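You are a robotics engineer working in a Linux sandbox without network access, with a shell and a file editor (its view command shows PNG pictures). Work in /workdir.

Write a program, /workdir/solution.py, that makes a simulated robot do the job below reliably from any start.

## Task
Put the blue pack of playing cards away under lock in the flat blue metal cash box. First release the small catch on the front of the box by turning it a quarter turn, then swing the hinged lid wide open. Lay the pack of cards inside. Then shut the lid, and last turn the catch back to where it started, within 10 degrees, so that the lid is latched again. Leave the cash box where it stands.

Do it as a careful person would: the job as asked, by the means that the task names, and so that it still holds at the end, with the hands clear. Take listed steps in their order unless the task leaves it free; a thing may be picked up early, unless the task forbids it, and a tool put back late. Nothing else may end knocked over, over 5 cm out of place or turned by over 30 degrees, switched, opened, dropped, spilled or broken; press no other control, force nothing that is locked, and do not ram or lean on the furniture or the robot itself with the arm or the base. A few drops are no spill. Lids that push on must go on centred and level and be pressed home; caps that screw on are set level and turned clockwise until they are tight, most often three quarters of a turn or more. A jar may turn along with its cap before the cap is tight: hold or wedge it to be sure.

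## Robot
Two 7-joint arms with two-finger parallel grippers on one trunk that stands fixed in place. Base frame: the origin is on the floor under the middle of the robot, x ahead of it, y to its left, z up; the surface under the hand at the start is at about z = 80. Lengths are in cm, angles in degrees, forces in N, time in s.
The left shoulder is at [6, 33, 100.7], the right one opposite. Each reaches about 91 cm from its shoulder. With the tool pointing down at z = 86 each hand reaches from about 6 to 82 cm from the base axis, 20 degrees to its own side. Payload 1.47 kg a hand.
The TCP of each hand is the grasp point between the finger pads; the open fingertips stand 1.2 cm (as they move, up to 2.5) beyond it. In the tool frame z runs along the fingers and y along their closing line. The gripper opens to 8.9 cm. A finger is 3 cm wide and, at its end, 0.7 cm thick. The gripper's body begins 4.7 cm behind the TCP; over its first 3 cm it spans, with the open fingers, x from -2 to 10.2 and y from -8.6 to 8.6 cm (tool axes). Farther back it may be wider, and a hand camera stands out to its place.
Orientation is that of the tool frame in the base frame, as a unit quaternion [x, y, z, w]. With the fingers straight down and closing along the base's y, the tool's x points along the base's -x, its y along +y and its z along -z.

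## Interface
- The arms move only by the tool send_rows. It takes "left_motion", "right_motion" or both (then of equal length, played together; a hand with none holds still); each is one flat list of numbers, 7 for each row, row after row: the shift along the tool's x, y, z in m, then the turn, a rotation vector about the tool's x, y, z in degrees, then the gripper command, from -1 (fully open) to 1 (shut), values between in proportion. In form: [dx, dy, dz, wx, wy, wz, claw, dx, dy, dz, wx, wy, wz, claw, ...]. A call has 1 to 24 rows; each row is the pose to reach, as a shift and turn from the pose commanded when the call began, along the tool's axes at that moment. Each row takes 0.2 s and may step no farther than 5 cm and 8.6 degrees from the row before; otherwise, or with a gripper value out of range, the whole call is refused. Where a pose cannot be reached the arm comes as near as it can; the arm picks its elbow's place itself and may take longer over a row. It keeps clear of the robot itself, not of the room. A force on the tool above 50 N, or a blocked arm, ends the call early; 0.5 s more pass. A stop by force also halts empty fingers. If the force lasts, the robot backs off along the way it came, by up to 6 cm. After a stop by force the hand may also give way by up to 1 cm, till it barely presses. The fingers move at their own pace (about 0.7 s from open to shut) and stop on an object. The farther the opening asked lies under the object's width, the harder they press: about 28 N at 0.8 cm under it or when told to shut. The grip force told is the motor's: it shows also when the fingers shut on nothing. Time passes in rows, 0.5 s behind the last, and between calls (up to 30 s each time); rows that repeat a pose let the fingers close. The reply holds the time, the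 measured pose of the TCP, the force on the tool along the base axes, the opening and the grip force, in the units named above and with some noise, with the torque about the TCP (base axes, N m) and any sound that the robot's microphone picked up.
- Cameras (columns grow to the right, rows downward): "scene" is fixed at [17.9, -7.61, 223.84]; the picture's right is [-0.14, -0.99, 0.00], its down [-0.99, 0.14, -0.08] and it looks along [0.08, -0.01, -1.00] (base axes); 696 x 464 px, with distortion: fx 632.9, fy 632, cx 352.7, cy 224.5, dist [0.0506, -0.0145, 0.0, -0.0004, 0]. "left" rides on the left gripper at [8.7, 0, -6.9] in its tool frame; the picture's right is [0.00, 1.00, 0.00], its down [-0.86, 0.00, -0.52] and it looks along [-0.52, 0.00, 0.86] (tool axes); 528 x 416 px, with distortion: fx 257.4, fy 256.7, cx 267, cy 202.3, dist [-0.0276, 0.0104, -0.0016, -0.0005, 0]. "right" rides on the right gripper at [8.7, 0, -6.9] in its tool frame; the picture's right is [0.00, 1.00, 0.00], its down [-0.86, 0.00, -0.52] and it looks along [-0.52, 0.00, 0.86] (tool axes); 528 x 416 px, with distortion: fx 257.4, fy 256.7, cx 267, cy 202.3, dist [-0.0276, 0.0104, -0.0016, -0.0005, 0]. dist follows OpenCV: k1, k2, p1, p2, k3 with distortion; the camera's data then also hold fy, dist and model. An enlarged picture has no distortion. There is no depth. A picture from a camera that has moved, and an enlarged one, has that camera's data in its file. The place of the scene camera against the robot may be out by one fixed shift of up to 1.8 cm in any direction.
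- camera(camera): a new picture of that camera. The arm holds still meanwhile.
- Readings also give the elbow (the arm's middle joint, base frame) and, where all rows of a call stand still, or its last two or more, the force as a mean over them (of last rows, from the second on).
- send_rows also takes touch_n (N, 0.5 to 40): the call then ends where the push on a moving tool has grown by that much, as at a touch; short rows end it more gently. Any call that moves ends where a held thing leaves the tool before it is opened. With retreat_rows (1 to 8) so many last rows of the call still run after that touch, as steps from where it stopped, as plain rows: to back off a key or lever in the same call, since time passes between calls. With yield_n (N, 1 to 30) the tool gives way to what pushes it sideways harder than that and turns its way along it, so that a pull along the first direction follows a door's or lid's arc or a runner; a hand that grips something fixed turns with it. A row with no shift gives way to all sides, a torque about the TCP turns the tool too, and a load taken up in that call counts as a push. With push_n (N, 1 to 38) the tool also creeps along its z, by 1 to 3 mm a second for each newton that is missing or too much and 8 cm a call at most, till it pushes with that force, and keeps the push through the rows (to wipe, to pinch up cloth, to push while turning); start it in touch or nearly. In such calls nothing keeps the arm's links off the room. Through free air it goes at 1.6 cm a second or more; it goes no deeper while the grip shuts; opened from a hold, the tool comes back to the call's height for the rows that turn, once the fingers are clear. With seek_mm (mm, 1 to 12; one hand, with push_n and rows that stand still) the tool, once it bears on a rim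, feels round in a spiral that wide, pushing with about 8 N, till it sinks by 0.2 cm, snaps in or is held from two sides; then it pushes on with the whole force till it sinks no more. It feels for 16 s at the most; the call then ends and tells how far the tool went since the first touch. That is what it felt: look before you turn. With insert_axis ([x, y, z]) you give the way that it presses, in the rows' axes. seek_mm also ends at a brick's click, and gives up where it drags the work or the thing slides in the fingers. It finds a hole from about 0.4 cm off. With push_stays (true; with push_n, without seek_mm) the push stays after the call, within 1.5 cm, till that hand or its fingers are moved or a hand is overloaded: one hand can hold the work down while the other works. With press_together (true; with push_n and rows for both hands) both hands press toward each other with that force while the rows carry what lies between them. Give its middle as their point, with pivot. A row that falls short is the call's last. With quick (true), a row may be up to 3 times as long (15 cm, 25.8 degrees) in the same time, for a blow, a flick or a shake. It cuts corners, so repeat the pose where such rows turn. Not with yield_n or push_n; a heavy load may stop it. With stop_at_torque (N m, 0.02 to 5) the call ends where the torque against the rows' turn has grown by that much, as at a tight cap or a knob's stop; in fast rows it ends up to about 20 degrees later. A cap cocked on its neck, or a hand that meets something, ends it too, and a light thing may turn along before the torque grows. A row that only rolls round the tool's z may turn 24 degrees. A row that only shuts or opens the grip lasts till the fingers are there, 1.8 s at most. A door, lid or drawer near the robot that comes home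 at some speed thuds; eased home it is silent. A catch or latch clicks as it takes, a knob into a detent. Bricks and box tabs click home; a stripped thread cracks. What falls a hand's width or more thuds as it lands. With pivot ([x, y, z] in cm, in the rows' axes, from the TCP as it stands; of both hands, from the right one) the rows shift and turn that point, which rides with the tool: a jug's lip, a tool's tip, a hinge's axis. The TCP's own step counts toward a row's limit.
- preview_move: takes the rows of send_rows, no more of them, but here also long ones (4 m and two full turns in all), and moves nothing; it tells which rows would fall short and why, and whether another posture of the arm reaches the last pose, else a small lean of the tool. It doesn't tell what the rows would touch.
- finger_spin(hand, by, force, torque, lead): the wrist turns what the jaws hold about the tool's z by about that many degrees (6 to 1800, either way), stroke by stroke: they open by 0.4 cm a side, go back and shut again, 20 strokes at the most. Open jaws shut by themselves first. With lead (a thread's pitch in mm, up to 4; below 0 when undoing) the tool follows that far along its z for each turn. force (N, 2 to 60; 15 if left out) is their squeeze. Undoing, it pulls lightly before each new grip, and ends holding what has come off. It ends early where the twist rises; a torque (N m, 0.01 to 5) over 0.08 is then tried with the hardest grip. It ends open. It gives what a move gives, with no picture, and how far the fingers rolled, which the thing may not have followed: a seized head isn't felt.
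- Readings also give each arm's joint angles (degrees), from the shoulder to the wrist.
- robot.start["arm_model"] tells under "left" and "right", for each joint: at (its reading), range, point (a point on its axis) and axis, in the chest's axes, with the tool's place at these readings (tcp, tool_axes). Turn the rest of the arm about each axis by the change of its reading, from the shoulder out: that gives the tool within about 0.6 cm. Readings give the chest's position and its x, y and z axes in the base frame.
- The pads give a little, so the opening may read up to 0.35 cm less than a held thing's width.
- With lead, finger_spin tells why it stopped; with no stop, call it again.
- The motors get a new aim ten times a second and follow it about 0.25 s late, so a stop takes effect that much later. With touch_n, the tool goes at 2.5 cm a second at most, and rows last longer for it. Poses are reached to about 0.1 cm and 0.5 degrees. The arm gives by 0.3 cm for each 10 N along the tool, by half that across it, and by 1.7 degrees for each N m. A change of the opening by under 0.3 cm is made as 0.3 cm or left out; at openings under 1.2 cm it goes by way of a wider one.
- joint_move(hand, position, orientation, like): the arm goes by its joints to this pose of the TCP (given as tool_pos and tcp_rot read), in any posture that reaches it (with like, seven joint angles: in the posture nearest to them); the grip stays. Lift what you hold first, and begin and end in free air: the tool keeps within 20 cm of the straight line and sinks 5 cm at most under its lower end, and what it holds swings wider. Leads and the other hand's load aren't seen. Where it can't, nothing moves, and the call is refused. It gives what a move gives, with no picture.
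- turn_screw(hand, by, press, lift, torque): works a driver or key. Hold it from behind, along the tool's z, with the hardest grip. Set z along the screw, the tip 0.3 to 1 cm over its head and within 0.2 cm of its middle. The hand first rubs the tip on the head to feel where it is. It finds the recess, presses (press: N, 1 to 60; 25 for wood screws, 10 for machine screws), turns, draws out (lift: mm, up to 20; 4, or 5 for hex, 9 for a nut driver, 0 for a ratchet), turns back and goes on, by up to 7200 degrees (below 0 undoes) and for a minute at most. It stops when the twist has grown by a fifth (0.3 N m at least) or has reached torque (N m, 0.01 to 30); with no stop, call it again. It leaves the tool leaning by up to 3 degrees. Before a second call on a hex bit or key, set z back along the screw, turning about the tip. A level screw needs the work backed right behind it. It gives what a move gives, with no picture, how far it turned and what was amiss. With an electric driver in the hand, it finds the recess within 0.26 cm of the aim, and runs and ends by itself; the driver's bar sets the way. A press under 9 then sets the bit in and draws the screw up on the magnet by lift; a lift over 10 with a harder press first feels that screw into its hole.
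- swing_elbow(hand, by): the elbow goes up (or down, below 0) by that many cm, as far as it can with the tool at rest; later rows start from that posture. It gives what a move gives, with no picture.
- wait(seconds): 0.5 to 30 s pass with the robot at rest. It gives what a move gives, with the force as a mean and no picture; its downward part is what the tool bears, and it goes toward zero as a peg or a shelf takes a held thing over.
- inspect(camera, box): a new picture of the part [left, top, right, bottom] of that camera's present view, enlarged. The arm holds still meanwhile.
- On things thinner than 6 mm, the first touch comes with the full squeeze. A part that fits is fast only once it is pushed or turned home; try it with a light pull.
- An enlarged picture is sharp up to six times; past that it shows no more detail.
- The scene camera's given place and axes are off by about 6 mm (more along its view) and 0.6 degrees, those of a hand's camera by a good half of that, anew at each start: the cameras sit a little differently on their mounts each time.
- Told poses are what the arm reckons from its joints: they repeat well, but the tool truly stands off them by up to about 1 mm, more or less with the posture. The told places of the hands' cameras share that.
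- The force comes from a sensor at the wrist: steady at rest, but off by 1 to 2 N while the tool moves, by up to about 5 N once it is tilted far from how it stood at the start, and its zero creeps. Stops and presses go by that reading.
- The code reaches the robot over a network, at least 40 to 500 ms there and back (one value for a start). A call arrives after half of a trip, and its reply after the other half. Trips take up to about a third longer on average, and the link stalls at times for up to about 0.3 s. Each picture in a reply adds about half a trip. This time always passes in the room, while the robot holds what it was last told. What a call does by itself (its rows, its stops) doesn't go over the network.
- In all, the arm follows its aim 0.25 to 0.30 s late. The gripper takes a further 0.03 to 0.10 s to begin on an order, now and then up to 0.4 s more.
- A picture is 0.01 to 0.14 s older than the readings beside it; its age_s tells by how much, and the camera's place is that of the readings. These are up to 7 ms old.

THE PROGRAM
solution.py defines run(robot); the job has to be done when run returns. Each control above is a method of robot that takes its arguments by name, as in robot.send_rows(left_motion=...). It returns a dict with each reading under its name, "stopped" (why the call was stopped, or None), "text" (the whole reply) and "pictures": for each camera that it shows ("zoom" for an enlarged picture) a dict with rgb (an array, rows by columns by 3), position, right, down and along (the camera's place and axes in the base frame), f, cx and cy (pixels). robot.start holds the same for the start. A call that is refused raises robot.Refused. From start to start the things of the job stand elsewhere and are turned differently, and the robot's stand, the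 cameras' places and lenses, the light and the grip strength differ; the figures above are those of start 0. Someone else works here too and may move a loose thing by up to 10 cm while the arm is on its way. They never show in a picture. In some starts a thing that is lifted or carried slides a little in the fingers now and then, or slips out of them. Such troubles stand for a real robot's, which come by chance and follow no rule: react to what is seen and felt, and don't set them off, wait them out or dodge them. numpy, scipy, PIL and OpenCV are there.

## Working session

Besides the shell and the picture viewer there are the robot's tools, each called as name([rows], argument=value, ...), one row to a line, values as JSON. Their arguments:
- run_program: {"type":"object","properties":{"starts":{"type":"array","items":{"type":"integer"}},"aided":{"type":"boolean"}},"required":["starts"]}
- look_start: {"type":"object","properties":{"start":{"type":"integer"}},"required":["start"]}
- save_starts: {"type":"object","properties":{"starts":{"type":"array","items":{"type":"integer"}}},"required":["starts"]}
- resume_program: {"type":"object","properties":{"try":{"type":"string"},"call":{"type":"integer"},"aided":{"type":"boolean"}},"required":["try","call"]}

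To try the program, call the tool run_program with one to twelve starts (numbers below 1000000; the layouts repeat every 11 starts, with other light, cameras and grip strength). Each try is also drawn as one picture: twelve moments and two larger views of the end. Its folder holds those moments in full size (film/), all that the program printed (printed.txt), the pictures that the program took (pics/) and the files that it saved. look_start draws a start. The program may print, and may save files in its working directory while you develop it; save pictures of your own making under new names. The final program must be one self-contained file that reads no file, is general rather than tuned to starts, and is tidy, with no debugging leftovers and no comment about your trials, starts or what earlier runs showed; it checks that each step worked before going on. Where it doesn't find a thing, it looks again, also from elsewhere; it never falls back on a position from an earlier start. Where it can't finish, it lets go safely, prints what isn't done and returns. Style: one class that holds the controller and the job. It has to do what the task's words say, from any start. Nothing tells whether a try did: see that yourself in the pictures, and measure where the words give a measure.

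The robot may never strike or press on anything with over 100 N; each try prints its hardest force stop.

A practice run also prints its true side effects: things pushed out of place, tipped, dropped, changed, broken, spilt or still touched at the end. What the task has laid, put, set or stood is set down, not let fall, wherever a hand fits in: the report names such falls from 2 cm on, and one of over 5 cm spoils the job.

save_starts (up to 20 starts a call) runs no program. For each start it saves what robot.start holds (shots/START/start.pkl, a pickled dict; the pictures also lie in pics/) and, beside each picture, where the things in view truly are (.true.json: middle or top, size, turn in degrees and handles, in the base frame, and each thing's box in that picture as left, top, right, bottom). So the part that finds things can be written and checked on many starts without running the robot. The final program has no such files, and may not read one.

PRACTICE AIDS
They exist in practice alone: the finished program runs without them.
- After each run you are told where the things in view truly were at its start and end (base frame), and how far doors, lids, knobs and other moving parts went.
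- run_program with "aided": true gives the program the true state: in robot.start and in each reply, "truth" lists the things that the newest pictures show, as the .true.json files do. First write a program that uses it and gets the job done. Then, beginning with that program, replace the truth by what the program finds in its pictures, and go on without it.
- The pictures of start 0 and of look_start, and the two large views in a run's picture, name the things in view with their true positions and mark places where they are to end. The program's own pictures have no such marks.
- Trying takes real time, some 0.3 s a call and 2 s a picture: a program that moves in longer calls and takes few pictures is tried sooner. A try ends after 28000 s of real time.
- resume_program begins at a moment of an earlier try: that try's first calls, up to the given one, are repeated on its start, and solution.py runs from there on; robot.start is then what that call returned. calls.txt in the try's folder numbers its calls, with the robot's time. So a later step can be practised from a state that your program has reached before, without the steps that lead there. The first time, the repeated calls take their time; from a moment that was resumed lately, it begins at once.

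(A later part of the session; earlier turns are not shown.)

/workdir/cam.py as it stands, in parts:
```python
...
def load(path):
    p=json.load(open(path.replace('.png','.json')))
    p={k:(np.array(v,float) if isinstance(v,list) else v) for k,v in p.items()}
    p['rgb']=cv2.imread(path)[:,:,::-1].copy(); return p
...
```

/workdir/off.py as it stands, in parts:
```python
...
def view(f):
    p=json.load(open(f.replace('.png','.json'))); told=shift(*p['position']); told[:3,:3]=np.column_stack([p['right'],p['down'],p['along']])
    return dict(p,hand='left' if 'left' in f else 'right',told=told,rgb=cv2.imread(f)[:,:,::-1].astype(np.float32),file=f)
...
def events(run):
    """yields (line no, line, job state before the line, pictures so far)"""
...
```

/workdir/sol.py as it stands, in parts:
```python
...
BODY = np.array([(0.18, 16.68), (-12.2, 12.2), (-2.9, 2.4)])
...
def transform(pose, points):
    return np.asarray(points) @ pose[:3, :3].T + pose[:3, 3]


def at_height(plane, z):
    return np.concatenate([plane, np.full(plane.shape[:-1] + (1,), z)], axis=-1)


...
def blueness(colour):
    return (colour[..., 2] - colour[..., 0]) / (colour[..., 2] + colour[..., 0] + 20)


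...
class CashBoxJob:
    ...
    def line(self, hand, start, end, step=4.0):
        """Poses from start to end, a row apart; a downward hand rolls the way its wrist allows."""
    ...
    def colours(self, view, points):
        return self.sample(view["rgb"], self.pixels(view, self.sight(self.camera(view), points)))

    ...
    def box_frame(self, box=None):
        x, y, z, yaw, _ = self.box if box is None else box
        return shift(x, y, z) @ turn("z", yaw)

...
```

```bash
cd /workdir && cat sol.py | sed -n 420,700p
```

```text
        box = np.append(self.box[:4], self.lid_angle if lid_angle is None else lid_angle)
        return self.fit_box([self.look(hand)], box, [1, 1, 0.03, 0.25, 1e-3 if lid_angle is None else 3])

    def survey(self):
        """Finds the box and looks at it from many sides, which also shows how the cameras sit."""
        for _ in range(TRIES):
            self.find_box(MOUNT_LOOSE)
            views = self.overview()
            top = transform(self.box_frame(), [BOX_MIDDLE, 0, LID[2, 1]])
            for hand in (RIGHT, LEFT):
                views += [self.look_at(hand, top, heading * SIDE[hand], pitch, 28)
                          for heading, pitch in ((90, 90), (45, 85), (0, 90), (0, 60))]
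                self.park(hand)
            box = np.array([*self.box[:2], TABLE_HEIGHT - BODY[2, 0], self.box[3], 0])
            self.mount = {hand: np.zeros(6) for hand in SIDE}
            if self.fit_box(views, box, [3, 3, 0.2, 5, 1e-3], MOUNT_LOOSE):
                self.find_wall(views)
                return
        raise RuntimeError("the cash box could not be measured")

    def find_wall(self, views):
        """The table ends, and the wall begins, at the sharpest straight fall in brightness behind the box."""
        plane = np.stack(np.mgrid[22:60:CELL, -30:30], axis=-1)
        points = transform(self.box_frame(), at_height(plane, BODY[2, 0]))
        light = np.log(np.hstack([self.colours(view, points).mean(axis=-1) for view in views]) + 5)
        fall = np.ma.median(np.ma.masked_invalid(light[:-2] - light[2:]), axis=1).filled(0)
        if fall.max() > 0.05:
            self.wall = plane[fall.argmax() + 1, 0, 0]

    # ------------------------------------------------------------------ the pack

    def spot_pack(self, views):
        """Seeks the pack's print at the table's height and on the lid; gives its match, pose and view."""
        cell, fine = 0.25, 4
        plane = np.stack(np.mgrid[22:88:cell, -52:52:cell], axis=-1)
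        patch = at_height(np.stack(np.mgrid[-97.5:98, -97.5:98], axis=-1) * cell / fine, 0)
        floors = [self.table] + ([self.box[2] + LID[2, 1]] if self.lid_angle < 10 else [])
        layers = [(view, floor + PACK_THICKNESS) for view in views for floor in floors]
        images = [np.nan_to_num(-blueness(self.colours(view, at_height(plane, z)))) for view, z in layers]
        best = (0, np.eye(4), views[0])
        for yaw in range(0, 360, 8):
            x, y, _ = np.moveaxis(transform(turn("z", -yaw), patch), -1, 0)
            face = ((np.abs(x) < 3.1) & (np.abs(y) < 4.4))[fine // 2::fine, fine // 2::fine]
            shape = cv2.resize(cv2.GaussianBlur(pack_print(x, y), (0, 0), 2.5), face.shape, interpolation=cv2.INTER_AREA)
            shape = (shape - shape[face].mean()) * face / shape[face].std() / face.sum()
            for (view, z), image in zip(layers, images):
                mean, square = (cv2.filter2D(values, -1, face / face.sum()) for values in (image, image * image))
                match = cv2.filter2D(image, -1, shape) / np.sqrt(np.abs(square - mean * mean) + 0.03 ** 2)
                match[mean > -0.05] = 0
                if match.max() > best[0]:
                    best = (match.max(), shift(*plane.reshape(-1, 2)[match.argmax()], z) @ turn("z", yaw), view)
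        return best

    def fit_pack(self, pose, views, spread):
        """Fits the pack's pose to its print; gives the pose and how well each view matches."""
        cell = 0.08
        face = at_height(np.stack(np.mgrid[-3.12:3.13:cell, -4.42:4.43:cell], axis=-1), 0)
        printed = pack_print(face[..., 0], face[..., 1])

        def plain(image):
            image = cv2.GaussianBlur(image, (0, 0), blur / cell)[::2, ::2].ravel()
            return (image - image.mean()) / np.hypot(image.std(), 0.01)

        def moved(state):
            return pose @ screw(state * [1, 1, 1, 10, 10, 10])

        def seen(state):
            points = transform(moved(state), face)
            return np.array([plain(np.nan_to_num(-blueness(self.colours(view, points)))) for view in views])

        state = np.zeros(6)
        for blur in (0.5, 0.5, 0.5, 0.35, 0.35, 0.25, 0.25, 0.15, 0.15, 0.15):
            model = plain(printed)
            state, _ = improve(lambda trial: (seen(trial) - model).ravel(), state, np.zeros(6),
                               np.divide(spread, [1, 1, 1, 10, 10, 10]), 0.05, 1.0)
        return moved(state), seen(state) @ model / len(model)

    def check_pack(self, hand, pose, spread):
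        """The pack's pose by a new picture, or None if it is no longer near the given one."""
        pose, (match,) = self.fit_pack(pose, [self.look(hand)], spread)
        return pose if match > PRINT_MATCH else None

    def find_pack(self):
        """Finds the pack and maps what stands around it; gives the hand to take it with and its pose."""
        loose = [1, 1, 1, 20, 20, 10]
        for views in self.searches():
            _, pose, view = self.spot_pack(views)
            pose, (match,) = self.fit_pack(pose, [view], loose)
            if match < PRINT_MATCH:
                continue
            hand = LEFT if pose[1, 3] > max(self.box[1], 0) + 6 else RIGHT
            self.park(LEFT if hand == RIGHT else RIGHT)
            views = views + [self.look_at(hand, [x, pose[1, 3] + dy * SIDE[hand], self.table], 0, pitch, distance)
                             for x, dy, pitch, distance in ((pose[0, 3], 12, 70, 44), (pose[0, 3], -10, 70, 44),
                                                            (min(pose[0, 3], 56), 0, 88, 38))]
            fits = [self.fit_pack(pose, [view], loose) for view in views]
            clear = [view for view, (_, (match,)) in zip(views, fits) if match > PRINT_MATCH]
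            if len(clear) > 1:
                pose, matches = self.fit_pack(max(fits, key=lambda fit: fit[1][0])[0], clear, loose)
                if matches[-1] > PRINT_MATCH:
                    if pose[2, 2] > np.cos(np.radians(6)):  # it lies flat
                        pose = shift(*pose[:3, 3]) @ turn("z", np.degrees(np.arctan2(pose[1, 0], pose[0, 0])))
                    self.map_obstacles(views, pose)
                    return hand, pose
        raise RuntimeError("the pack of cards was not found")

    def is_inside(self, pack):
        """Whether the pack lies within the box's walls and wholly under their rim."""
        points = transform(between(self.box_frame(), pack), corners(PACK))
        return bool(np.all(points[:, :2] > BODY[:2, 0] - 0.3) and np.all(points[:, :2] < BODY[:2, 1] + 0.3)
                    and points[:, 2].max() < BODY[2, 1] - 0.5)

    # ------------------------------------------------------------------ planning

    def map_obstacles(self, views, pack):
        """How high other things stand: as high as every view shows something coloured there."""
        known = [*self.box_corners(self.box), transform(pack, corners(PACK))]
        shapes = []
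        for view in views:
            rgb = cv2.GaussianBlur(view["rgb"], (0, 0), 1)
            coloured = (np.ptp(rgb, axis=2) / (rgb.max(axis=2) + 20) > 0.33).astype(np.uint8)
            shape = cv2.morphologyEx(coloured, cv2.MORPH_CLOSE, np.ones((5, 5), np.uint8)).astype(np.float32)
            hidden = np.zeros(shape.shape, np.uint8)
            for part in known:
                outline = self.pixels(view, self.sight(self.camera(view), part)).clip(-1e4, 1e4)
                cv2.fillConvexPoly(hidden, cv2.convexHull(outline.round().astype(np.int32)), 1)
            rows, columns = np.indices(shape.shape)
            x, y = (columns - view["cx"]) / view["f"], (rows - view["cy"]) / view["f"]
            fingers = (y > 0.7) | ((y > 0.12) & (np.abs(x) > 0.3))
            shape[fingers | (cv2.dilate(hidden, np.ones((5, 5), np.uint8)) > 0)] = np.nan
            shapes.append(shape)
        standing = np.ones(MAP.shape[:2], bool)
        self.obstacles = np.zeros(MAP.shape[:2])
        for height in range(1, 20):
            points = at_height(MAP, self.table + height)
            votes = np.array([self.sample(shape, self.pixels(view, self.sight(self.camera(view), points)))
                              for view, shape in zip(views, shapes)])
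            standing &= ~(votes < 0.5).any(axis=0) & ((votes >= 0.5).sum(axis=0) >= (2 if height == 1 else 1))
            self.obstacles[ndimage.binary_opening(standing, np.ones((3, 3)))] = self.table + height + 0.5

    @staticmethod
    def cells(points):
        index = np.round((points[..., :2] - MAP[0, 0]) / CELL).astype(int).clip(0, np.subtract(MAP.shape[:2], 1))
        return index[..., 0], index[..., 1]

    def terrain(self, lid_angle, floor=0.0):
        """Height maps of all that rises above the floor, grown by each of the margins."""
        heights = self.obstacles.copy()
        walls = surface(BODY, 0.3)
        walls = walls[np.isclose(walls[:, :2, None], BODY[:2]).any(axis=(1, 2))]
        lock = surface([(-2, 2), (-2, 2), BODY[2]], 0.3)
        lid = np.vstack([surface(LID, 0.3), surface(LIP, 0.3)])
        points = np.vstack([transform(self.box_frame(), np.vstack([walls, lock])),
                            transform(self.lid_frame(lid_angle), lid)])
        np.maximum.at(heights, self.cells(points), points[:, 2])
        heights[transform(np.linalg.inv(self.box_frame()), at_height(MAP, 0))[..., 0] >= self.wall] = np.inf
        heights[heights < floor + 1] = 0
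        grown = []
        for margin in MARGINS:
            size = 2 * round(margin / CELL) + 1
            grown.append(cv2.dilate(heights, cv2.getStructuringElement(cv2.MORPH_ELLIPSE, (size, size))) + margin)
        return grown

    def clearance(self, terrain, poses, shape):
        """The widest margin that the shape keeps at all the poses."""
        points = np.vstack([transform(pose, shape) for pose in poses])
        cells = self.cells(points)
        return max([0.0] + [margin for margin, heights in zip(MARGINS, terrain)
                            if np.all(points[:, 2] > heights[cells])])

    @staticmethod
    def hand_shape(gap):
        """Points on the hand, in the tool frame."""
        half = gap / 2
        blocks = [[(-3.8, 3.8), (-5.4, 5.4), (-16, -4.6)], [(-5, 5), (-5, 5), (-28, -16)],
                  [(3.8, 11), (-1.5, 1.5), (-12, -7)], [(-6, -3.8), (-1.6, 1.6), (-12, -8.3)]]
        for outer, behind in ((half + 0.8, (1, 2)), (half + 1.3, (-2.5, 1)),
                              (half + 2.8, (-4.5, -2.5)), (6.5 + half / 2, (-9, -4.5))):
            blocks += [[(-1.5, 1.5), across, behind] for across in ((half, outer), (-outer, -half))]
        return np.vstack([surface(block, 1.5) for block in blocks])

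    def route(self, hand, terrain, start, end, shape, lowest):
        """The lowest clear way that rises from start, goes across and comes to lie above end."""
        def raised(pose, z):
            return shift(z=z - transform(pose, shape)[:, 2].min()) @ pose

        beside = [transform(self.box_frame(), [x, SIDE[hand] * 22, 0]) for x in (BOX_MIDDLE, 3)]
        detours = [[]] + [[shift(*(spot - pose[:3, 3])) @ pose] for spot in beside for pose in (start, end)]
        for lift, margin in itertools.product(np.arange(lowest, 28, 2.0), (1.5,)):
            for detour in detours:
                stations = [raised(pose, self.table + lift) for pose in (start, *detour, end)]
                poses = self.lines(hand, stations, 1.5)
                needed = min(margin, *(self.clearance(terrain, [pose], shape) for pose in (stations[0], stations[-1])))
                if self.clearance(terrain, poses, shape) >= max(needed, MARGINS[0]):
                    return stations
        return None

    def grasps(self, hand, pack, lid_angle):
        """Clear ways to take the pack across its width, best first: the tool's pose and the opening."""
        floor = transform(pack, corners(PACK))[:, 2].min()
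        terrain = self.terrain(lid_angle, floor)
        ranked = []
        for opening in (FULL_GAP, 7.8):
            shape = self.hand_shape(opening)
            for flip, lean, offset in itertools.product((0, 180), (0, 15, -15, 30, -30, -42), (0, 1.5, -1.5, 2.8, -2.8)):
                rise = 1.96 * np.cos(np.radians(lean)) + 1.5 * abs(np.sin(np.radians(lean))) + 0.3
                pose = (pack @ turn("z", 90 + flip) @ shift(offset + 1.2 * np.sin(np.radians(lean)), 0, rise - PACK_THICKNESS)
                        @ turn("y", 180 + lean))
                roll = SIDE[hand] * self.heading(hand, pose)
                lowest = transform(pose, shape[shape[:, 2] < -3])[:, 2].min()
                room = self.clearance(terrain, [pose], shape)
                if room and lowest > floor + 1.5 and pose[2, 2] < -0.6:
                    slant = np.degrees(np.arccos(min(1.0, -pose[2, 2])))
                    cost = (20 / room + 0.2 * slant + 1.5 * abs(offset) + 0.02 * abs(roll)
                            + 0.3 * max(0, -25 - roll, roll - 280) + 2 * (opening < FULL_GAP))
                    ranked.append((cost, len(ranked), pose, opening))
        return [(pose, opening) for _, _, pose, opening in sorted(ranked)]

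    def resting_places(self, hand, held, inside):
        """Clear places for the held pack, best first, in the box or on the table beside it."""
        shape = np.vstack([self.hand_shape(7.8), transform(held, surface(PACK, 1.0))])
        terrains = [self.terrain(angle) for angle in {self.lid_angle, LID_OPEN}]
        spots = [(BOX_MIDDLE, 0), (BOX_MIDDLE, 3)] if inside else [(BOX_MIDDLE, 21), (BOX_MIDDLE, 23), (12, 23)]
        ranked = []
        for (x, y), yaw in itertools.product(spots, range(0, 360, 15)):
            place = self.box_frame() @ shift(x, y * SIDE[hand], BODY[2, 0] + PACK_THICKNESS + 0.15 * inside) @ turn("z", yaw)
            pose = place @ np.linalg.inv(held)
            roll = SIDE[hand] * self.heading(hand, pose)
            room = min(self.clearance(terrain, [pose], shape) for terrain in terrains)
            if room and -20 < roll < 280:
                change = abs(self.heading(hand, pose) - self.heading(hand, self.aim[hand]))
                ranked.append((20 / room + 0.02 * change + 0.01 * abs(roll) + 0.1 * y, len(ranked), place))
        return [place for _, _, place in sorted(ranked)]

    # ------------------------------------------------------------------ handling the pack

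    def holds_pack(self, hand):
        return abs(self.gap(hand) - PACK_WIDTH) < 0.6

    def rise(self, hand):
        """Takes an empty hand straight up, then back over all that stands on the table."""
        here = self.aim[hand]
        self.move(hand, shift(z=max(0, self.table + 16 - here[2, 3])) @ here)
        over = shift(min(here[0, 3], self.box[0] + 4), here[1, 3], self.table + 30) @ turn("y", 180)
        stations = self.route(hand, self.terrain(self.lid_angle), self.aim[hand], over, self.hand_shape(FULL_GAP), 14)
        self.move(hand, *(stations or []), over)
        self.grip(hand, FULL_GAP)

    def pick_up(self, hand, pack, grasps):
        """Takes the pack in the fingers; gives its pose in the tool frame, or None."""
        terrain = self.terrain(self.lid_angle)
        for grasp, opening in grasps[:12]:
            stations = self.route(hand, terrain, self.aim[hand], grasp, self.hand_shape(FULL_GAP), 16)
            if stations and self.in_reach(hand, self.lines(hand, [self.aim[hand], *stations[1:], grasp])):
                break
        else:
            return None
        self.move(hand, *stations)
        self.grip(hand, opening)
        held = between(grasp, pack)
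        for height in (7, 3):
            arrived = self.move(hand, shift(z=height) @ grasp, step=0.5, touch_n=4)
            seen = self.check_pack(hand, pack, [1, 1, 0.05, 0.5, 0.5, 5]) if arrived else None
            if seen is None or np.linalg.norm(seen[:3, 3] - pack[:3, 3]) > 1:
                return None
            grasp = seen @ np.linalg.inv(held)
        if self.move(hand, grasp, step=0.4, touch_n=4):
            self.grip(hand, PACK_WIDTH - 0.9)
            if self.holds_pack(hand):
                return held
        self.grip(hand, opening)
        return None

    def recheck_hold(self, hand, held):
        """Where the pack now sits in the fingers, or None if it has left them."""
        if not self.holds_pack(hand):
            return None
        seen = self.check_pack(hand, self.pose(hand) @ held, [0.2, 2, 1, 15, 2, 2])
        return held if seen is None else between(self.pose(hand), seen)

    def set_down(self, hand):
```

```bash
cd /workdir && cat sol.py | sed -n 700,950p; cat dev.py; cat off.py; cat summ.py
```

```text
    def set_down(self, hand):
        """Lowers the pack till it bears on something, then opens the fingers."""
        here = self.aim[hand]
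        lowest = shift(z=self.table + 1.4 - here[2, 3]) @ here
        for _ in range(TRIES):
            before = self.force(hand)[2]
            if not self.holds_pack(hand) or self.move(hand, lowest, step=0.2, touch_n=3):
                break
            if self.force(hand)[2] > before + 0.5 or self.aim[hand][2, 3] < self.table + 2.8:
                break
        self.grip(hand, 7.8)

    def carry(self, hand, held, inside):
        """Carries the held pack low to a clear place and sets it down there."""
        shape = np.vstack([self.hand_shape(7.8), transform(held, surface(PACK, 1.0))])
        terrain = self.terrain(self.lid_angle)
        for place in self.resting_places(hand, held, inside)[:12]:
            end = place @ np.linalg.inv(held)
            stations = self.route(hand, terrain, self.aim[hand], end, shape, 7)
            if stations and self.in_reach(hand, self.lines(hand, [self.aim[hand], *stations, end])):
                break
        else:
            self.grip(hand, 7.8)
            return
        for station in stations:
            arrived = self.move(hand, station, step=1.5)
            held = self.recheck_hold(hand, held)
            if held is None or not arrived:
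                break
        else:
            self.move(hand, shift(z=0.8) @ place @ np.linalg.inv(held), step=0.5, touch_n=4)
        self.set_down(hand)

    def stow_pack(self):
        """Opens the lid and lays the pack inside, fetching it first if the open lid would cover it."""
        for _ in range(4 * TRIES):
            hand, pack = self.find_pack()
            is_open = self.lid_angle > LID_OPEN - 10
            if is_open and self.is_inside(pack):
                return
            on_lid = not is_open and pack[2, 3] > self.box[2] + LID[2, 1]
            grasps = [] if on_lid else self.grasps(hand, pack, LID_OPEN)
            if bool(grasps) != is_open:
                self.swing_lid(LID_OPEN if grasps else LID_AJAR)
                continue
            held = self.pick_up(hand, pack, grasps or self.grasps(hand, pack, self.lid_angle))
            if held is not None:
                self.carry(hand, held, inside=is_open)
            self.rise(hand)
        raise RuntimeError("the pack could not be laid in the box")

    # ------------------------------------------------------------------ handling catch and lid

    def front_pose(self):
        return self.box_frame() @ shift(-6, 0, 12) @ turn("y", 138)

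    def wing_pose(self, angle, back=0.0):
        """The left hand on the catch's wing, nearly level, with a corner of the fingers leading."""
        return (self.box_frame() @ turn("x", -angle) @ shift(-0.55, 0, 1.0) @ turn("y", 109)
                @ shift(1.5, 0, -2.5 - back))

    def lip_ends_pose(self, angle):
        """The right hand on the two ends of the lid's lip, from above."""
        return self.lid_frame(angle) @ shift(-0.25, 0, 3.1) @ turn("y", 172) @ shift(1.5, 0, -1.85)

    def lip_pose(self, angle, back=0.0):
        """The left hand round the lip; as the lid rises it leans to its shoulder as far as its reach needs."""
        def pose(lid_angle, lean, away):
            return (self.lid_frame(lid_angle) @ shift(-0.2 - away, 1.8, 3.9) @ turn("z", -lean)
                    @ turn("y", 90) @ turn("z", -90) @ shift(1.5, 0, -2.5))

        for lean in range(12, 66, 2):
            shoulder = transform(np.linalg.inv(pose(LID_OPEN, lean, 3) @ shift(z=-24.7)), LEFT_SHOULDER)
            if np.hypot(shoulder[2], np.hypot(*shoulder[:2]) - 7.6) < 60:
                break
        return pose(angle, np.interp(angle, [50, LID_OPEN], [12, lean]), back)

    def over_lid_pose(self):
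        return shift(-4, 8, 11) @ self.lip_pose(LID_OPEN)

    def come_to_front(self):
        """Brings the left hand before the box, in the posture for work on its front."""
        self.park(RIGHT)
        for _ in range(TRIES):
            self.take_posture(LEFT, self.front_pose(), FRONT_POSTURE)
            if self.track_box(LEFT):
                return
            self.find_box()
        raise RuntimeError("the front of the cash box could not be seen")

    def leave_front(self):
        """Lets go of wing or lip and takes the left hand back and up."""
        self.grip(LEFT, 2.8)
        self.move(LEFT, shift(*-4 * self.box_frame()[:3, 0]) @ self.aim[LEFT])
        self.move(LEFT, self.front_pose())

    def hold_catch(self, angle):
        """Takes the catch's wing, which stands at the given angle, between the left fingers."""
        for _ in range(TRIES):
            self.come_to_front()
            self.move(LEFT, self.wing_pose(CATCH_SHUT, 4))
            seen = self.track_box(LEFT)
            self.grip(LEFT, 3)
            self.move(LEFT, *(self.wing_pose(step, 4) for step in np.linspace(CATCH_SHUT, angle, 4)))
            if seen and self.move(LEFT, self.wing_pose(angle), step=0.5, touch_n=3):
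                if abs(self.grip(LEFT, 0) - WING_THICKNESS) < 0.3:
                    return
            self.leave_front()
        raise RuntimeError("the catch could not be gripped")

    def turn_catch(self, start, end):
        """Turns the catch and keeps hold of it; the flat wing in the shut fingers shows that it followed."""
        for _ in range(TRIES):
            self.hold_catch(start)
            self.follow(LEFT, [self.wing_pose(angle) for angle in np.linspace(start, end, 19)[1:]],
                        stop_at_torque=1.0)
            miss = between(self.wing_pose(CATCH_SHUT), self.pose(LEFT))
            start = np.linalg.norm(rotation_vector(miss))
            if abs(start - end) < 4 and abs(self.gap(LEFT) - WING_THICKNESS) < 0.3:
                return
            self.leave_front()
        raise RuntimeError("the catch does not turn")

    def unsnap_lid(self):
        """While the left hand holds the box down by its catch, the right one lifts the lid out of its snap."""
        for _ in range(TRIES):
            self.move(RIGHT, shift(z=14) @ self.lip_ends_pose(0), shift(z=5) @ self.lip_ends_pose(0))
            if (self.track_box(RIGHT) and self.move(RIGHT, shift(z=2.5) @ self.lip_ends_pose(0))
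                    and self.move(RIGHT, self.lip_ends_pose(0), step=0.4, touch_n=3)
                    and abs(self.grip(RIGHT, 0) - np.ptp(LIP[1])) < 0.5):
                angle = 0
                for goal in (5, 7, 9):
                    if not self.follow(RIGHT, [self.lip_ends_pose(step) for step in np.arange(angle, goal + 0.1, 0.5)], touch_n=25):
                        break
                    angle = goal
                    if abs(self.force(RIGHT)[2]) < 6:
                        break
                self.follow(RIGHT, self.line(RIGHT, self.aim[RIGHT], self.lip_ends_pose(LID_AJAR + 0.6), 0.2))
            self.grip(RIGHT, FULL_GAP)
            self.move(RIGHT, shift(z=6) @ self.lip_ends_pose(0))
            ajar = self.track_box(RIGHT, LID_AJAR / 2) and self.lid_angle > LID_AJAR / 2
            self.move(RIGHT, shift(z=16) @ self.lip_ends_pose(0))
            if ajar:
                self.park(RIGHT)
                self.leave_front()
                return
        raise RuntimeError("the lid does not come free")

    def come_to_lip(self, sweep):
        """Brings the left hand before the lip, in a posture from which it reaches the whole sweep."""
        if self.lid_angle < LID_OPEN / 2:
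            self.come_to_front()
        else:
            self.overview()
            for posture in LID_POSTURES:
                self.take_posture(LEFT, self.over_lid_pose(), posture)
                approach = self.line(LEFT, self.aim[LEFT], self.lip_pose(self.lid_angle, 4))
                if self.in_reach(LEFT, approach + [self.lip_pose(angle) for angle in sweep]):
                    break
        self.grip(LEFT, 2.6)
        return self.move(LEFT, self.lip_pose(self.lid_angle, 4)) and self.track_box(LEFT, self.lid_angle)

    def swing_lid(self, goal):
        """Swings the lid by its lip: wide open, down to rest ajar, or right home."""
        for _ in range(TRIES):
            last = min(max(goal, LID_AJAR + 0.6), LID_OPEN - 0.5)
            ready = self.come_to_lip(np.linspace(self.lid_angle, last, 20))
            if ready and goal > 0 and self.lid_angle < LID_AJAR / 2:
                self.move(LEFT, self.front_pose())
                self.hold_catch(CATCH_OPEN)
                self.unsnap_lid()
                continue
            if (ready and self.move(LEFT, self.lip_pose(self.lid_angle), step=0.4, touch_n=3)
                    and abs(self.grip(LEFT, 0) - np.ptp(LIP[2])) < 0.3):
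                self.grip(LEFT, 1.3)  # the lip is caged, so that it can swivel between the fingers
                self.sweep_lid(last)
                if goal == 0 and self.lid_angle == last:
                    self.press_home()
            self.grip(LEFT, 2.6)
            self.move(LEFT, self.lip_pose(self.lid_angle, 4))
            seen = self.track_box(LEFT, self.lid_angle)
            self.move(LEFT, self.front_pose() if self.lid_angle < LID_OPEN / 2 else self.over_lid_pose())
            if seen and abs(self.lid_angle - goal) < (5 if goal else LID_AJAR / 2):
                return
            if not seen:
                self.find_box()
        raise RuntimeError("the lid could not be swung " + ("open" if goal == LID_OPEN else "down"))

    def sweep_lid(self, goal):
        """Leads the caged lip round the hinge, easing in and out; if the arm is held up, it leads it back."""
        start = self.lid_angle
        eased = (1 - np.cos(np.linspace(0, np.pi, 44))) / 2
        for end in (goal, start):
            for _ in range(2):
                poses = [self.lip_pose(angle) for angle in self.lid_angle + (end - self.lid_angle) * eased]
                if self.follow(LEFT, self.lines(LEFT, [self.aim[LEFT], *poses])):
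                    self.box[4] = end
                    return
                angles = np.arange(0, LID_OPEN, 0.5)
                distances = [np.linalg.norm(self.lip_pose(angle)[:3, 3] - self.aim[LEFT][:3, 3]) for angle in angles]
                self.box[4] = angles[np.argmin(distances)]
                self.readings.update(self.robot.swing_elbow(hand=LEFT, by=15))

    def press_home(self):
        """Presses the lid down in small steps till it clicks or the hand bears on it firmly."""
        before = self.force(LEFT)[2]
        for angle in np.arange(2, -5, -0.5):
            self.follow(LEFT, [self.lip_pose(angle)] * 3)
            if "click" in self.readings["text"] or self.force(LEFT)[2] - before > 35:
                break
        self.follow(LEFT, self.line(LEFT, self.aim[LEFT], self.lip_pose(0), 0.3))
        self.box[4] = 0

    # ------------------------------------------------------------------ the job

    def let_go(self):
        """Puts down what is held, opens the fingers and draws the hands back."""
        for hand in SIDE:
            if self.opening[hand] == PACK_WIDTH - 0.9:
                self.set_down(hand)
            self.grip(hand, min(FULL_GAP, self.gap(hand) + 2))
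            self.move(hand, self.aim[hand] @ shift(z=-5), step=0.5, touch_n=5)

    def run(self):
        try:
            self.survey()
            self.turn_catch(CATCH_SHUT, CATCH_OPEN)
            self.todo.pop(0)
            self.unsnap_lid()
            self.stow_pack()
            self.todo.pop(0)
            self.swing_lid(0)
            self.todo.pop(0)
            self.turn_catch(CATCH_OPEN, CATCH_SHUT)
            self.todo.pop(0)
            self.leave_front()
            self.park(LEFT)
            print("The pack is locked away in the cash box.")
        except (RuntimeError, self.robot.Refused) as trouble:
            print(f"Stopped: {trouble}. Not done: {'; '.join(self.todo) or 'nothing'}.")
            self.let_go()


def run(robot):
    CashBoxJob(robot).run()


# ---------------------------------------------------------------- development harness (logging only)
import time as _time, traceback as _tb
np.set_printoptions(precision=2, suppress=True, linewidth=200)
_log = open('log.txt', 'w'); _depth = [0]; _truth = {}; _calls = [0]
def log(*a): print('  ' * _depth[0] + ' '.join(str(x) for x in a), file=_log, flush=True)
def _s(v):
    if isinstance(v, np.ndarray) and v.shape == (4, 4):
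        return f'<{v[:3,3]} yaw {np.degrees(np.arctan2(v[1,0],v[0,0])):.1f} tilt {np.degrees(np.arccos(min(1,abs(v[2,2])))):.1f}>'
    if isinstance(v, dict): return 'view'
    if isinstance(v, (list, tuple)): return '[' + ','.join(_s(x) for x in v[:2 if len(v) > 6 else 6]) + (f'..{len(v)}' if len(v) > 6 else '') + ']'
    if isinstance(v, np.ndarray) and v.size > 12: return f'arr{v.shape}'
    if isinstance(v, (float, np.floating)): return f'{v:.2f}'
    return str(v)
class _Proxy:
    def __init__(s, r): s._r = r; s.start = r.start; s.Refused = r.Refused
    def __getattr__(s, name):
        def call(**kw):
            try: rep = getattr(s._r, name)(**kw)
            except s.Refused as e: log('REFUSED', name, e); raise
            _calls[0] += 1
            t = rep.get('truth')
            if t: _truth.update({x['name']: x for x in t} if isinstance(t, list) else t)
            h = kw.get('hand') or ('left' if 'left_motion' in kw else 'right' if 'right_motion' in kw else None)
            extra = [l for l in rep['text'].split('\n') if l and not l.startswith(('left_', 'right_', 'time', 'chest', 'left joints', 'right joints'))]
            if name == 'preview_move': log(f'#{_calls[0]} preview', rep['text'][:200])
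            elif h: log(f'#{_calls[0]}', name[:5], h[0], len(kw.get(h + '_motion', [])) // 7, rep[h + '_tool_pos'], 'F', rep[h + '_wrist_force'], 'gap', rep[h + '_finger_gap'], 'q', [int(v) for v in rep[h + '_joint angles']], '>>' + str(extra) if extra else '')
            else: log(f'#{_calls[0]}', name, kw)
            return rep
        return call
def _wrap(name):
    f = getattr(CashBoxJob, name)
    def g(self, *a, **k):
        quiet = name in ('fit_box', 'spot_box', 'spot_pack', 'fit_pack', 'grasps', 'resting_places', 'route', 'find_wall', 'map_obstacles')
        if not quiet: log('*', name, *map(_s, a)); _depth[0] += 1
        t = _time.process_time()
        try: r = f(self, *a, **k)
        finally:
            if not quiet: _depth[0] -= 1
        if name == 'fit_box':
            T = _truth.get('cash box catch', {}); Ld = _truth.get('cash box lid', {})
            log('= fit_box', r, self.box, 'truth', T.get('pivot'), _truth.get('cash box', {}).get('yaw'), Ld.get('now'), 'catch', T.get('now'), self.mount if len(a) > 3 else '')
        elif name == 'find_wall': log('= wall', self.wall)
        elif name == 'map_obstacles':
            cv2.imwrite(f'map_{_calls[0]}.png', cv2.resize(np.clip((self.terrain(self.lid_angle)[0] - 80) * 10, 0, 255).astype(np.uint8)[::-1, ::-1], None, fx=2, fy=2, interpolation=0))
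        elif r is not None:
            P = _truth.get('pack of cards', {})
            log('=', name, _s(r), f'({_time.process_time() - t:.1f}s)', ('truth', P.get('centre'), P.get('yaw'), P.get('tilt')) if name in ('find_pack', 'check_pack') else '')
        return r
    setattr(CashBoxJob, name, g)
for _n in ('fit_box spot_box spot_pack fit_pack grasps resting_places route find_wall map_obstacles survey find_box find_pack check_pack pick_up carry set_down rise '
           'hold_catch turn_catch unsnap_lid swing_lid sweep_lid press_home come_to_lip park let_go drag').split():
    if hasattr(CashBoxJob, _n): _wrap(_n)
def run(robot):
    try: CashBoxJob(_Proxy(robot)).run()
    except Exception: log(_tb.format_exc()); print(_tb.format_exc()[-600:])
"""offline replay helpers"""
import re,glob,pickle,json,sys,numpy as np,cv2,importlib
import sol
from sol import *
np.set_printoptions(precision=2,suppress=True,linewidth=170)
class Fake:
    start=pickle.load(open('shots/0/start.pkl','rb')); Refused=Exception
def view(f):
    p=json.load(open(f.replace('.png','.json'))); told=shift(*p['position']); told[:3,:3]=np.column_stack([p['right'],p['down'],p['along']])
    return dict(p,hand='left' if 'left' in f else 'right',told=told,rgb=cv2.imread(f)[:,:,::-1].astype(np.float32),file=f)
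def nums(s): return np.array([float(x) for x in re.findall(r'-?\d+\.?\d*(?:e-?\d+)?',s)])
def events(run):
    """yields (line no, line, job state before the line, pictures so far)"""
    pics=sorted(glob.glob(f'runs/{run}/pics/*.png'))[3:]; job=CashBoxJob(Fake); n=0
    for i,l in enumerate(open(f'runs/{run}/log.txt').read().split('\n')):
        if ' camera ' in l: n+=1
        yield i,l,job,pics[:n]
        if 'fit_box' in l:
            job.box=nums(l.split('[')[1].split(']')[0])
            if "'left': " in l:
                m=nums(l.split("'left': ")[1]); job.mount={'left':m[:6],'right':m[6:12]}
        if '= wall' in l: job.wall=float(l.split()[-1])
def overlay(job,v,box,reach=2,scale=2):
    cam=job.camera(v); parts=job.box_corners(box); blends,normals,seen,found=job.trace_outline(v,cam,parts,reach)
    exp=job.pixels(v,job.sight(cam,np.tensordot(blends,parts,2))); e=((exp-seen)*normals).sum(1)
    im=cv2.resize((255*(v['rgb'][:,:,::-1]/255)**0.7).astype(np.uint8),None,fx=scale,fy=scale,interpolation=cv2.INTER_CUBIC)
    for p,f,ee in zip(exp,found,e): cv2.circle(im,tuple(int(x*scale+scale/2) for x in p),1,(0,0,255) if not f else (0,255,0) if abs(ee)<1.5 else (0,255,255),-1)
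    return im
import sys,glob,re
for d in sorted(glob.glob(f'runs/{sys.argv[1]}_start*'),key=lambda d:int(d.split('start')[1])):
    L=open(d+'/log.txt').read().split('\n'); c=lambda k:sum(k in l for l in L)
    print(d,'calls',sum(l.strip().startswith('#') for l in L),'| pick',c('* pick_up'),'carry',c('* carry'),'drag',c('* drag'),'swing',c('* swing_lid'),'lip',c('* come_to_lip'),'hold',c('* hold_catch'),'findbox',c('* find_box'),'fitfail',c('fit_box False'),'click',c('click'),'|',[l.split()[-1] for l in L if '= wall' in l])
    for i,l in enumerate(L):
        if any(k in l for k in('REFUSED','Traceback','Error','fit_box False','check_pack None','pick_up None')) or ('>>' in l and 'click' not in l and 'set_down' not in L[i-1]) or ('preview' in l and 'every row' not in l):
            l=l.strip(); l=re.sub(r' gap .* q ',' q ',l); print('     ',i,l[:int(sys.argv[2]) if len(sys.argv)>2 else 210])
```

```bash
cd /workdir; ls runs | tail -15; ls runs/014_start1/pics | head -40
```

```text
012_start1
012_start4
012_start6
012_start9
013_start7
014_start0
014_start1
014_start10
014_start2
014_start3
014_start4
014_start5
014_start6
014_start8
014_start9
000_left.json
000_left.png
000_right.json
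000_right.png
000_scene.json
000_scene.png
008_left.json
008_left.png
009_right.json
009_right.png
010_left.json
010_left.png
011_right.json
011_right.png
014_right.json
014_right.png
016_right.json
016_right.png
019_right.json
019_right.png
021_right.json
021_right.png
027_left.json
027_left.png
030_left.json
030_left.png
032_left.json
032_left.png
034_left.json
034_left.png
040_left.json
040_left.png
043_left.json
043_left.png
052_right.json
052_right.png
062_right.json
062_right.png
076_left.json
076_left.png
```

View /workdir/runs/014_start2/film.png

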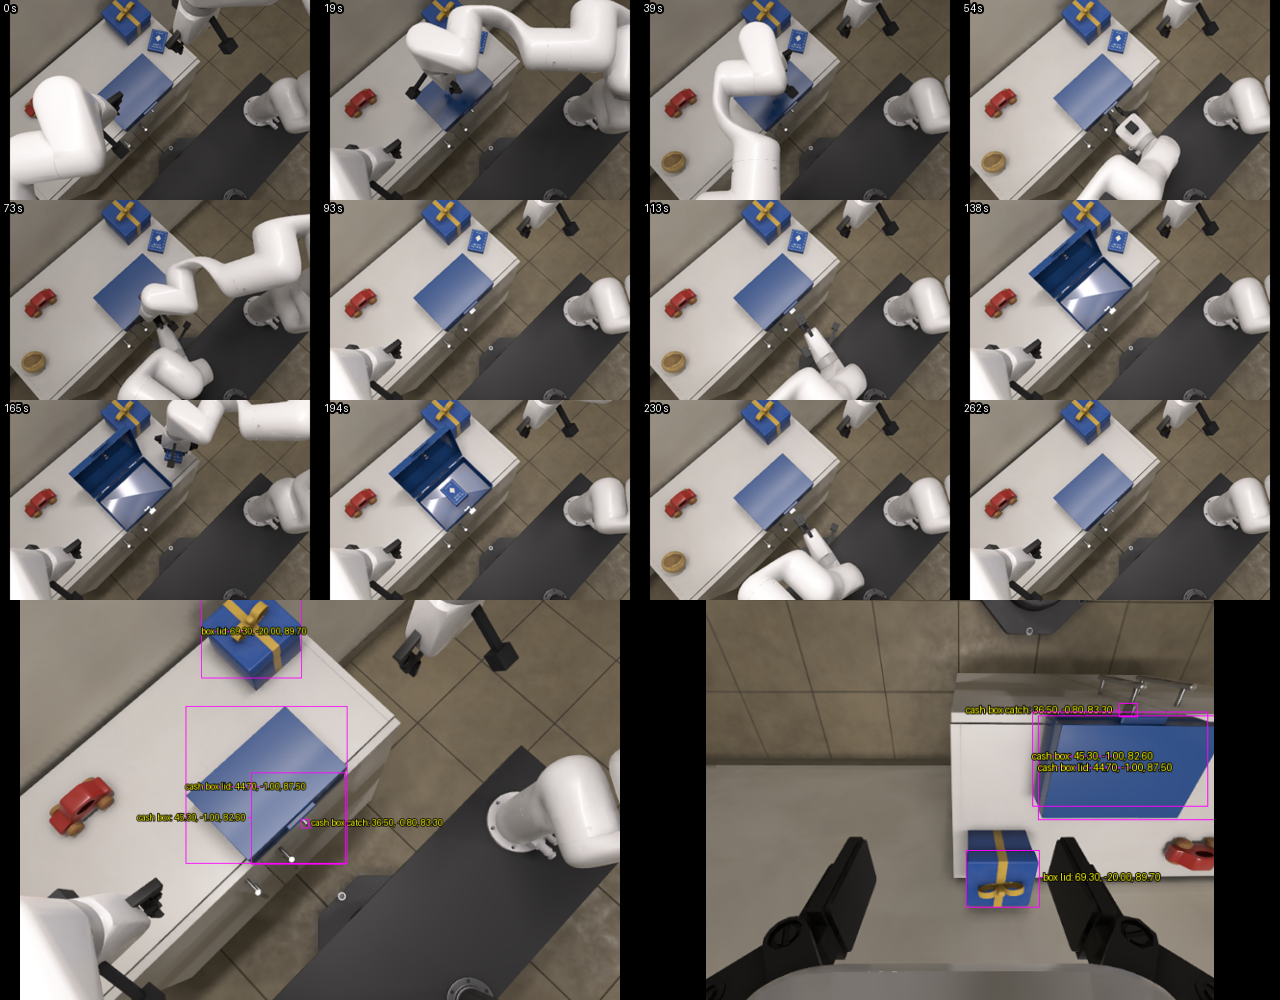

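```bash
cd /workdir && cat > wb.py <<'EOF'
from off import *
for s in range(20):
    st=pickle.load(open(f'shots/{s}/start.pkl','rb')); out=[]
    for h in ('left','right'):
        rgb=np.asarray(st['pictures'][h]['rgb'],np.float32).reshape(-1,3); L=rgb.sum(1)
        w=np.median(rgb[L>np.percentile(L,80)],axis=0); out.append((w,round(float(blueness(w)),3)))
    print(s,out)
ims=[]
for s in [0,1,2,3,4,5,6,8,9,10]:
    for i,l,job,pics in events(f'014_start{s}'):
        if '= wall' in l: break
    job.wall=float(l.split()[-1])
    vs=[view(p) for p in pics]
    plane=np.stack(np.mgrid[48:-8:-0.25,45:-45:-0.25],-1)
    pts=transform(job.box_frame(),at_height(plane,BODY[2,0]))
    im=np.nanmedian([job.colours(v,pts) for v in vs],axis=0)
    im=np.nan_to_num(im)[:,:,::-1].astype(np.uint8).copy()
    for v in (-21,-26,-30): cv2.line(im,(int((45-v)*4),0),(int((45-v)*4),im.shape[0]),(0,0,255),1)
    cv2.line(im,(0,32),(360,32),(0,255,0),1)
    cv2.putText(im,str(s),(5,20),0,0.7,(0,255,255),2); ims.append(im)
ims+= [ims[0]*0]*2
cv2.imwrite('tabs.png',np.vstack([np.hstack(ims[i:i+4]) for i in (0,4,8)]))
EOF
python wb.py 2>&1 | grep -v Warn
```

```text
0 [(array([192., 193., 194.], dtype=float32), 0.005), (array([240., 248., 254.], dtype=float32), 0.027)]
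1 [(array([191., 191., 184.], dtype=float32), -0.018), (array([199., 191., 183.], dtype=float32), -0.04)]
2 [(array([198., 193., 187.], dtype=float32), -0.027), (array([166., 164., 162.], dtype=float32), -0.011)]
3 [(array([216., 208., 194.], dtype=float32), -0.051), (array([224., 215., 200.], dtype=float32), -0.054)]
4 [(array([233., 218., 192.], dtype=float32), -0.092), (array([194., 185., 168.], dtype=float32), -0.068)]
5 [(array([243., 248., 240.], dtype=float32), -0.006), (array([239., 238., 232.], dtype=float32), -0.014)]
6 [(array([251., 243., 234.], dtype=float32), -0.034), (array([231., 217., 220.], dtype=float32), -0.023)]
7 [(array([239., 234., 222.], dtype=float32), -0.035), (array([248., 242., 223.], dtype=float32), -0.051)]
8 [(array([216., 215., 203.], dtype=float32), -0.03), (array([213., 207., 193.], dtype=float32), -0.047)]
9 [(array([226., 224., 212.], dtype=float32), -0.031), (array([191., 184., 170.], dtype=float32), -0.055)]
10 [(array([221., 210., 198.], dtype=float32), -0.052), (array([253., 247., 233.], dtype=float32), -0.04)]
11 [(array([219., 201., 177.], dtype=float32), -0.101), (array([212., 211., 196.], dtype=float32), -0.037)]
12 [(array([201., 195., 191.], dtype=float32), -0.024), (array([191., 194., 198.], dtype=float32), 0.017)]
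13 [(array([221., 223., 209.], dtype=float32), -0.027), (array([158., 154., 143.], dtype=float32), -0.047)]
14 [(array([254., 245., 224.], dtype=float32), -0.06), (array([233., 223., 208.], dtype=float32), -0.054)]
15 [(array([196., 194., 184.], dtype=float32), -0.03), (array([185., 182., 170.], dtype=float32), -0.04)]
16 [(array([219., 225., 230.], dtype=float32), 0.023), (array([186., 198., 205.], dtype=float32), 0.046)]
17 [(array([226., 223., 209.], dtype=float32), -0.037), (array([216., 212., 201.], dtype=float32), -0.034)]
18 [(array([227., 225., 220.], dtype=float32), -0.015), (array([227., 235., 237.], dtype=float32), 0.021)]
19 [(array([174., 176., 177.], dtype=float32), 0.008), (array([194., 200., 203.], dtype=float32), 0.022)]
```

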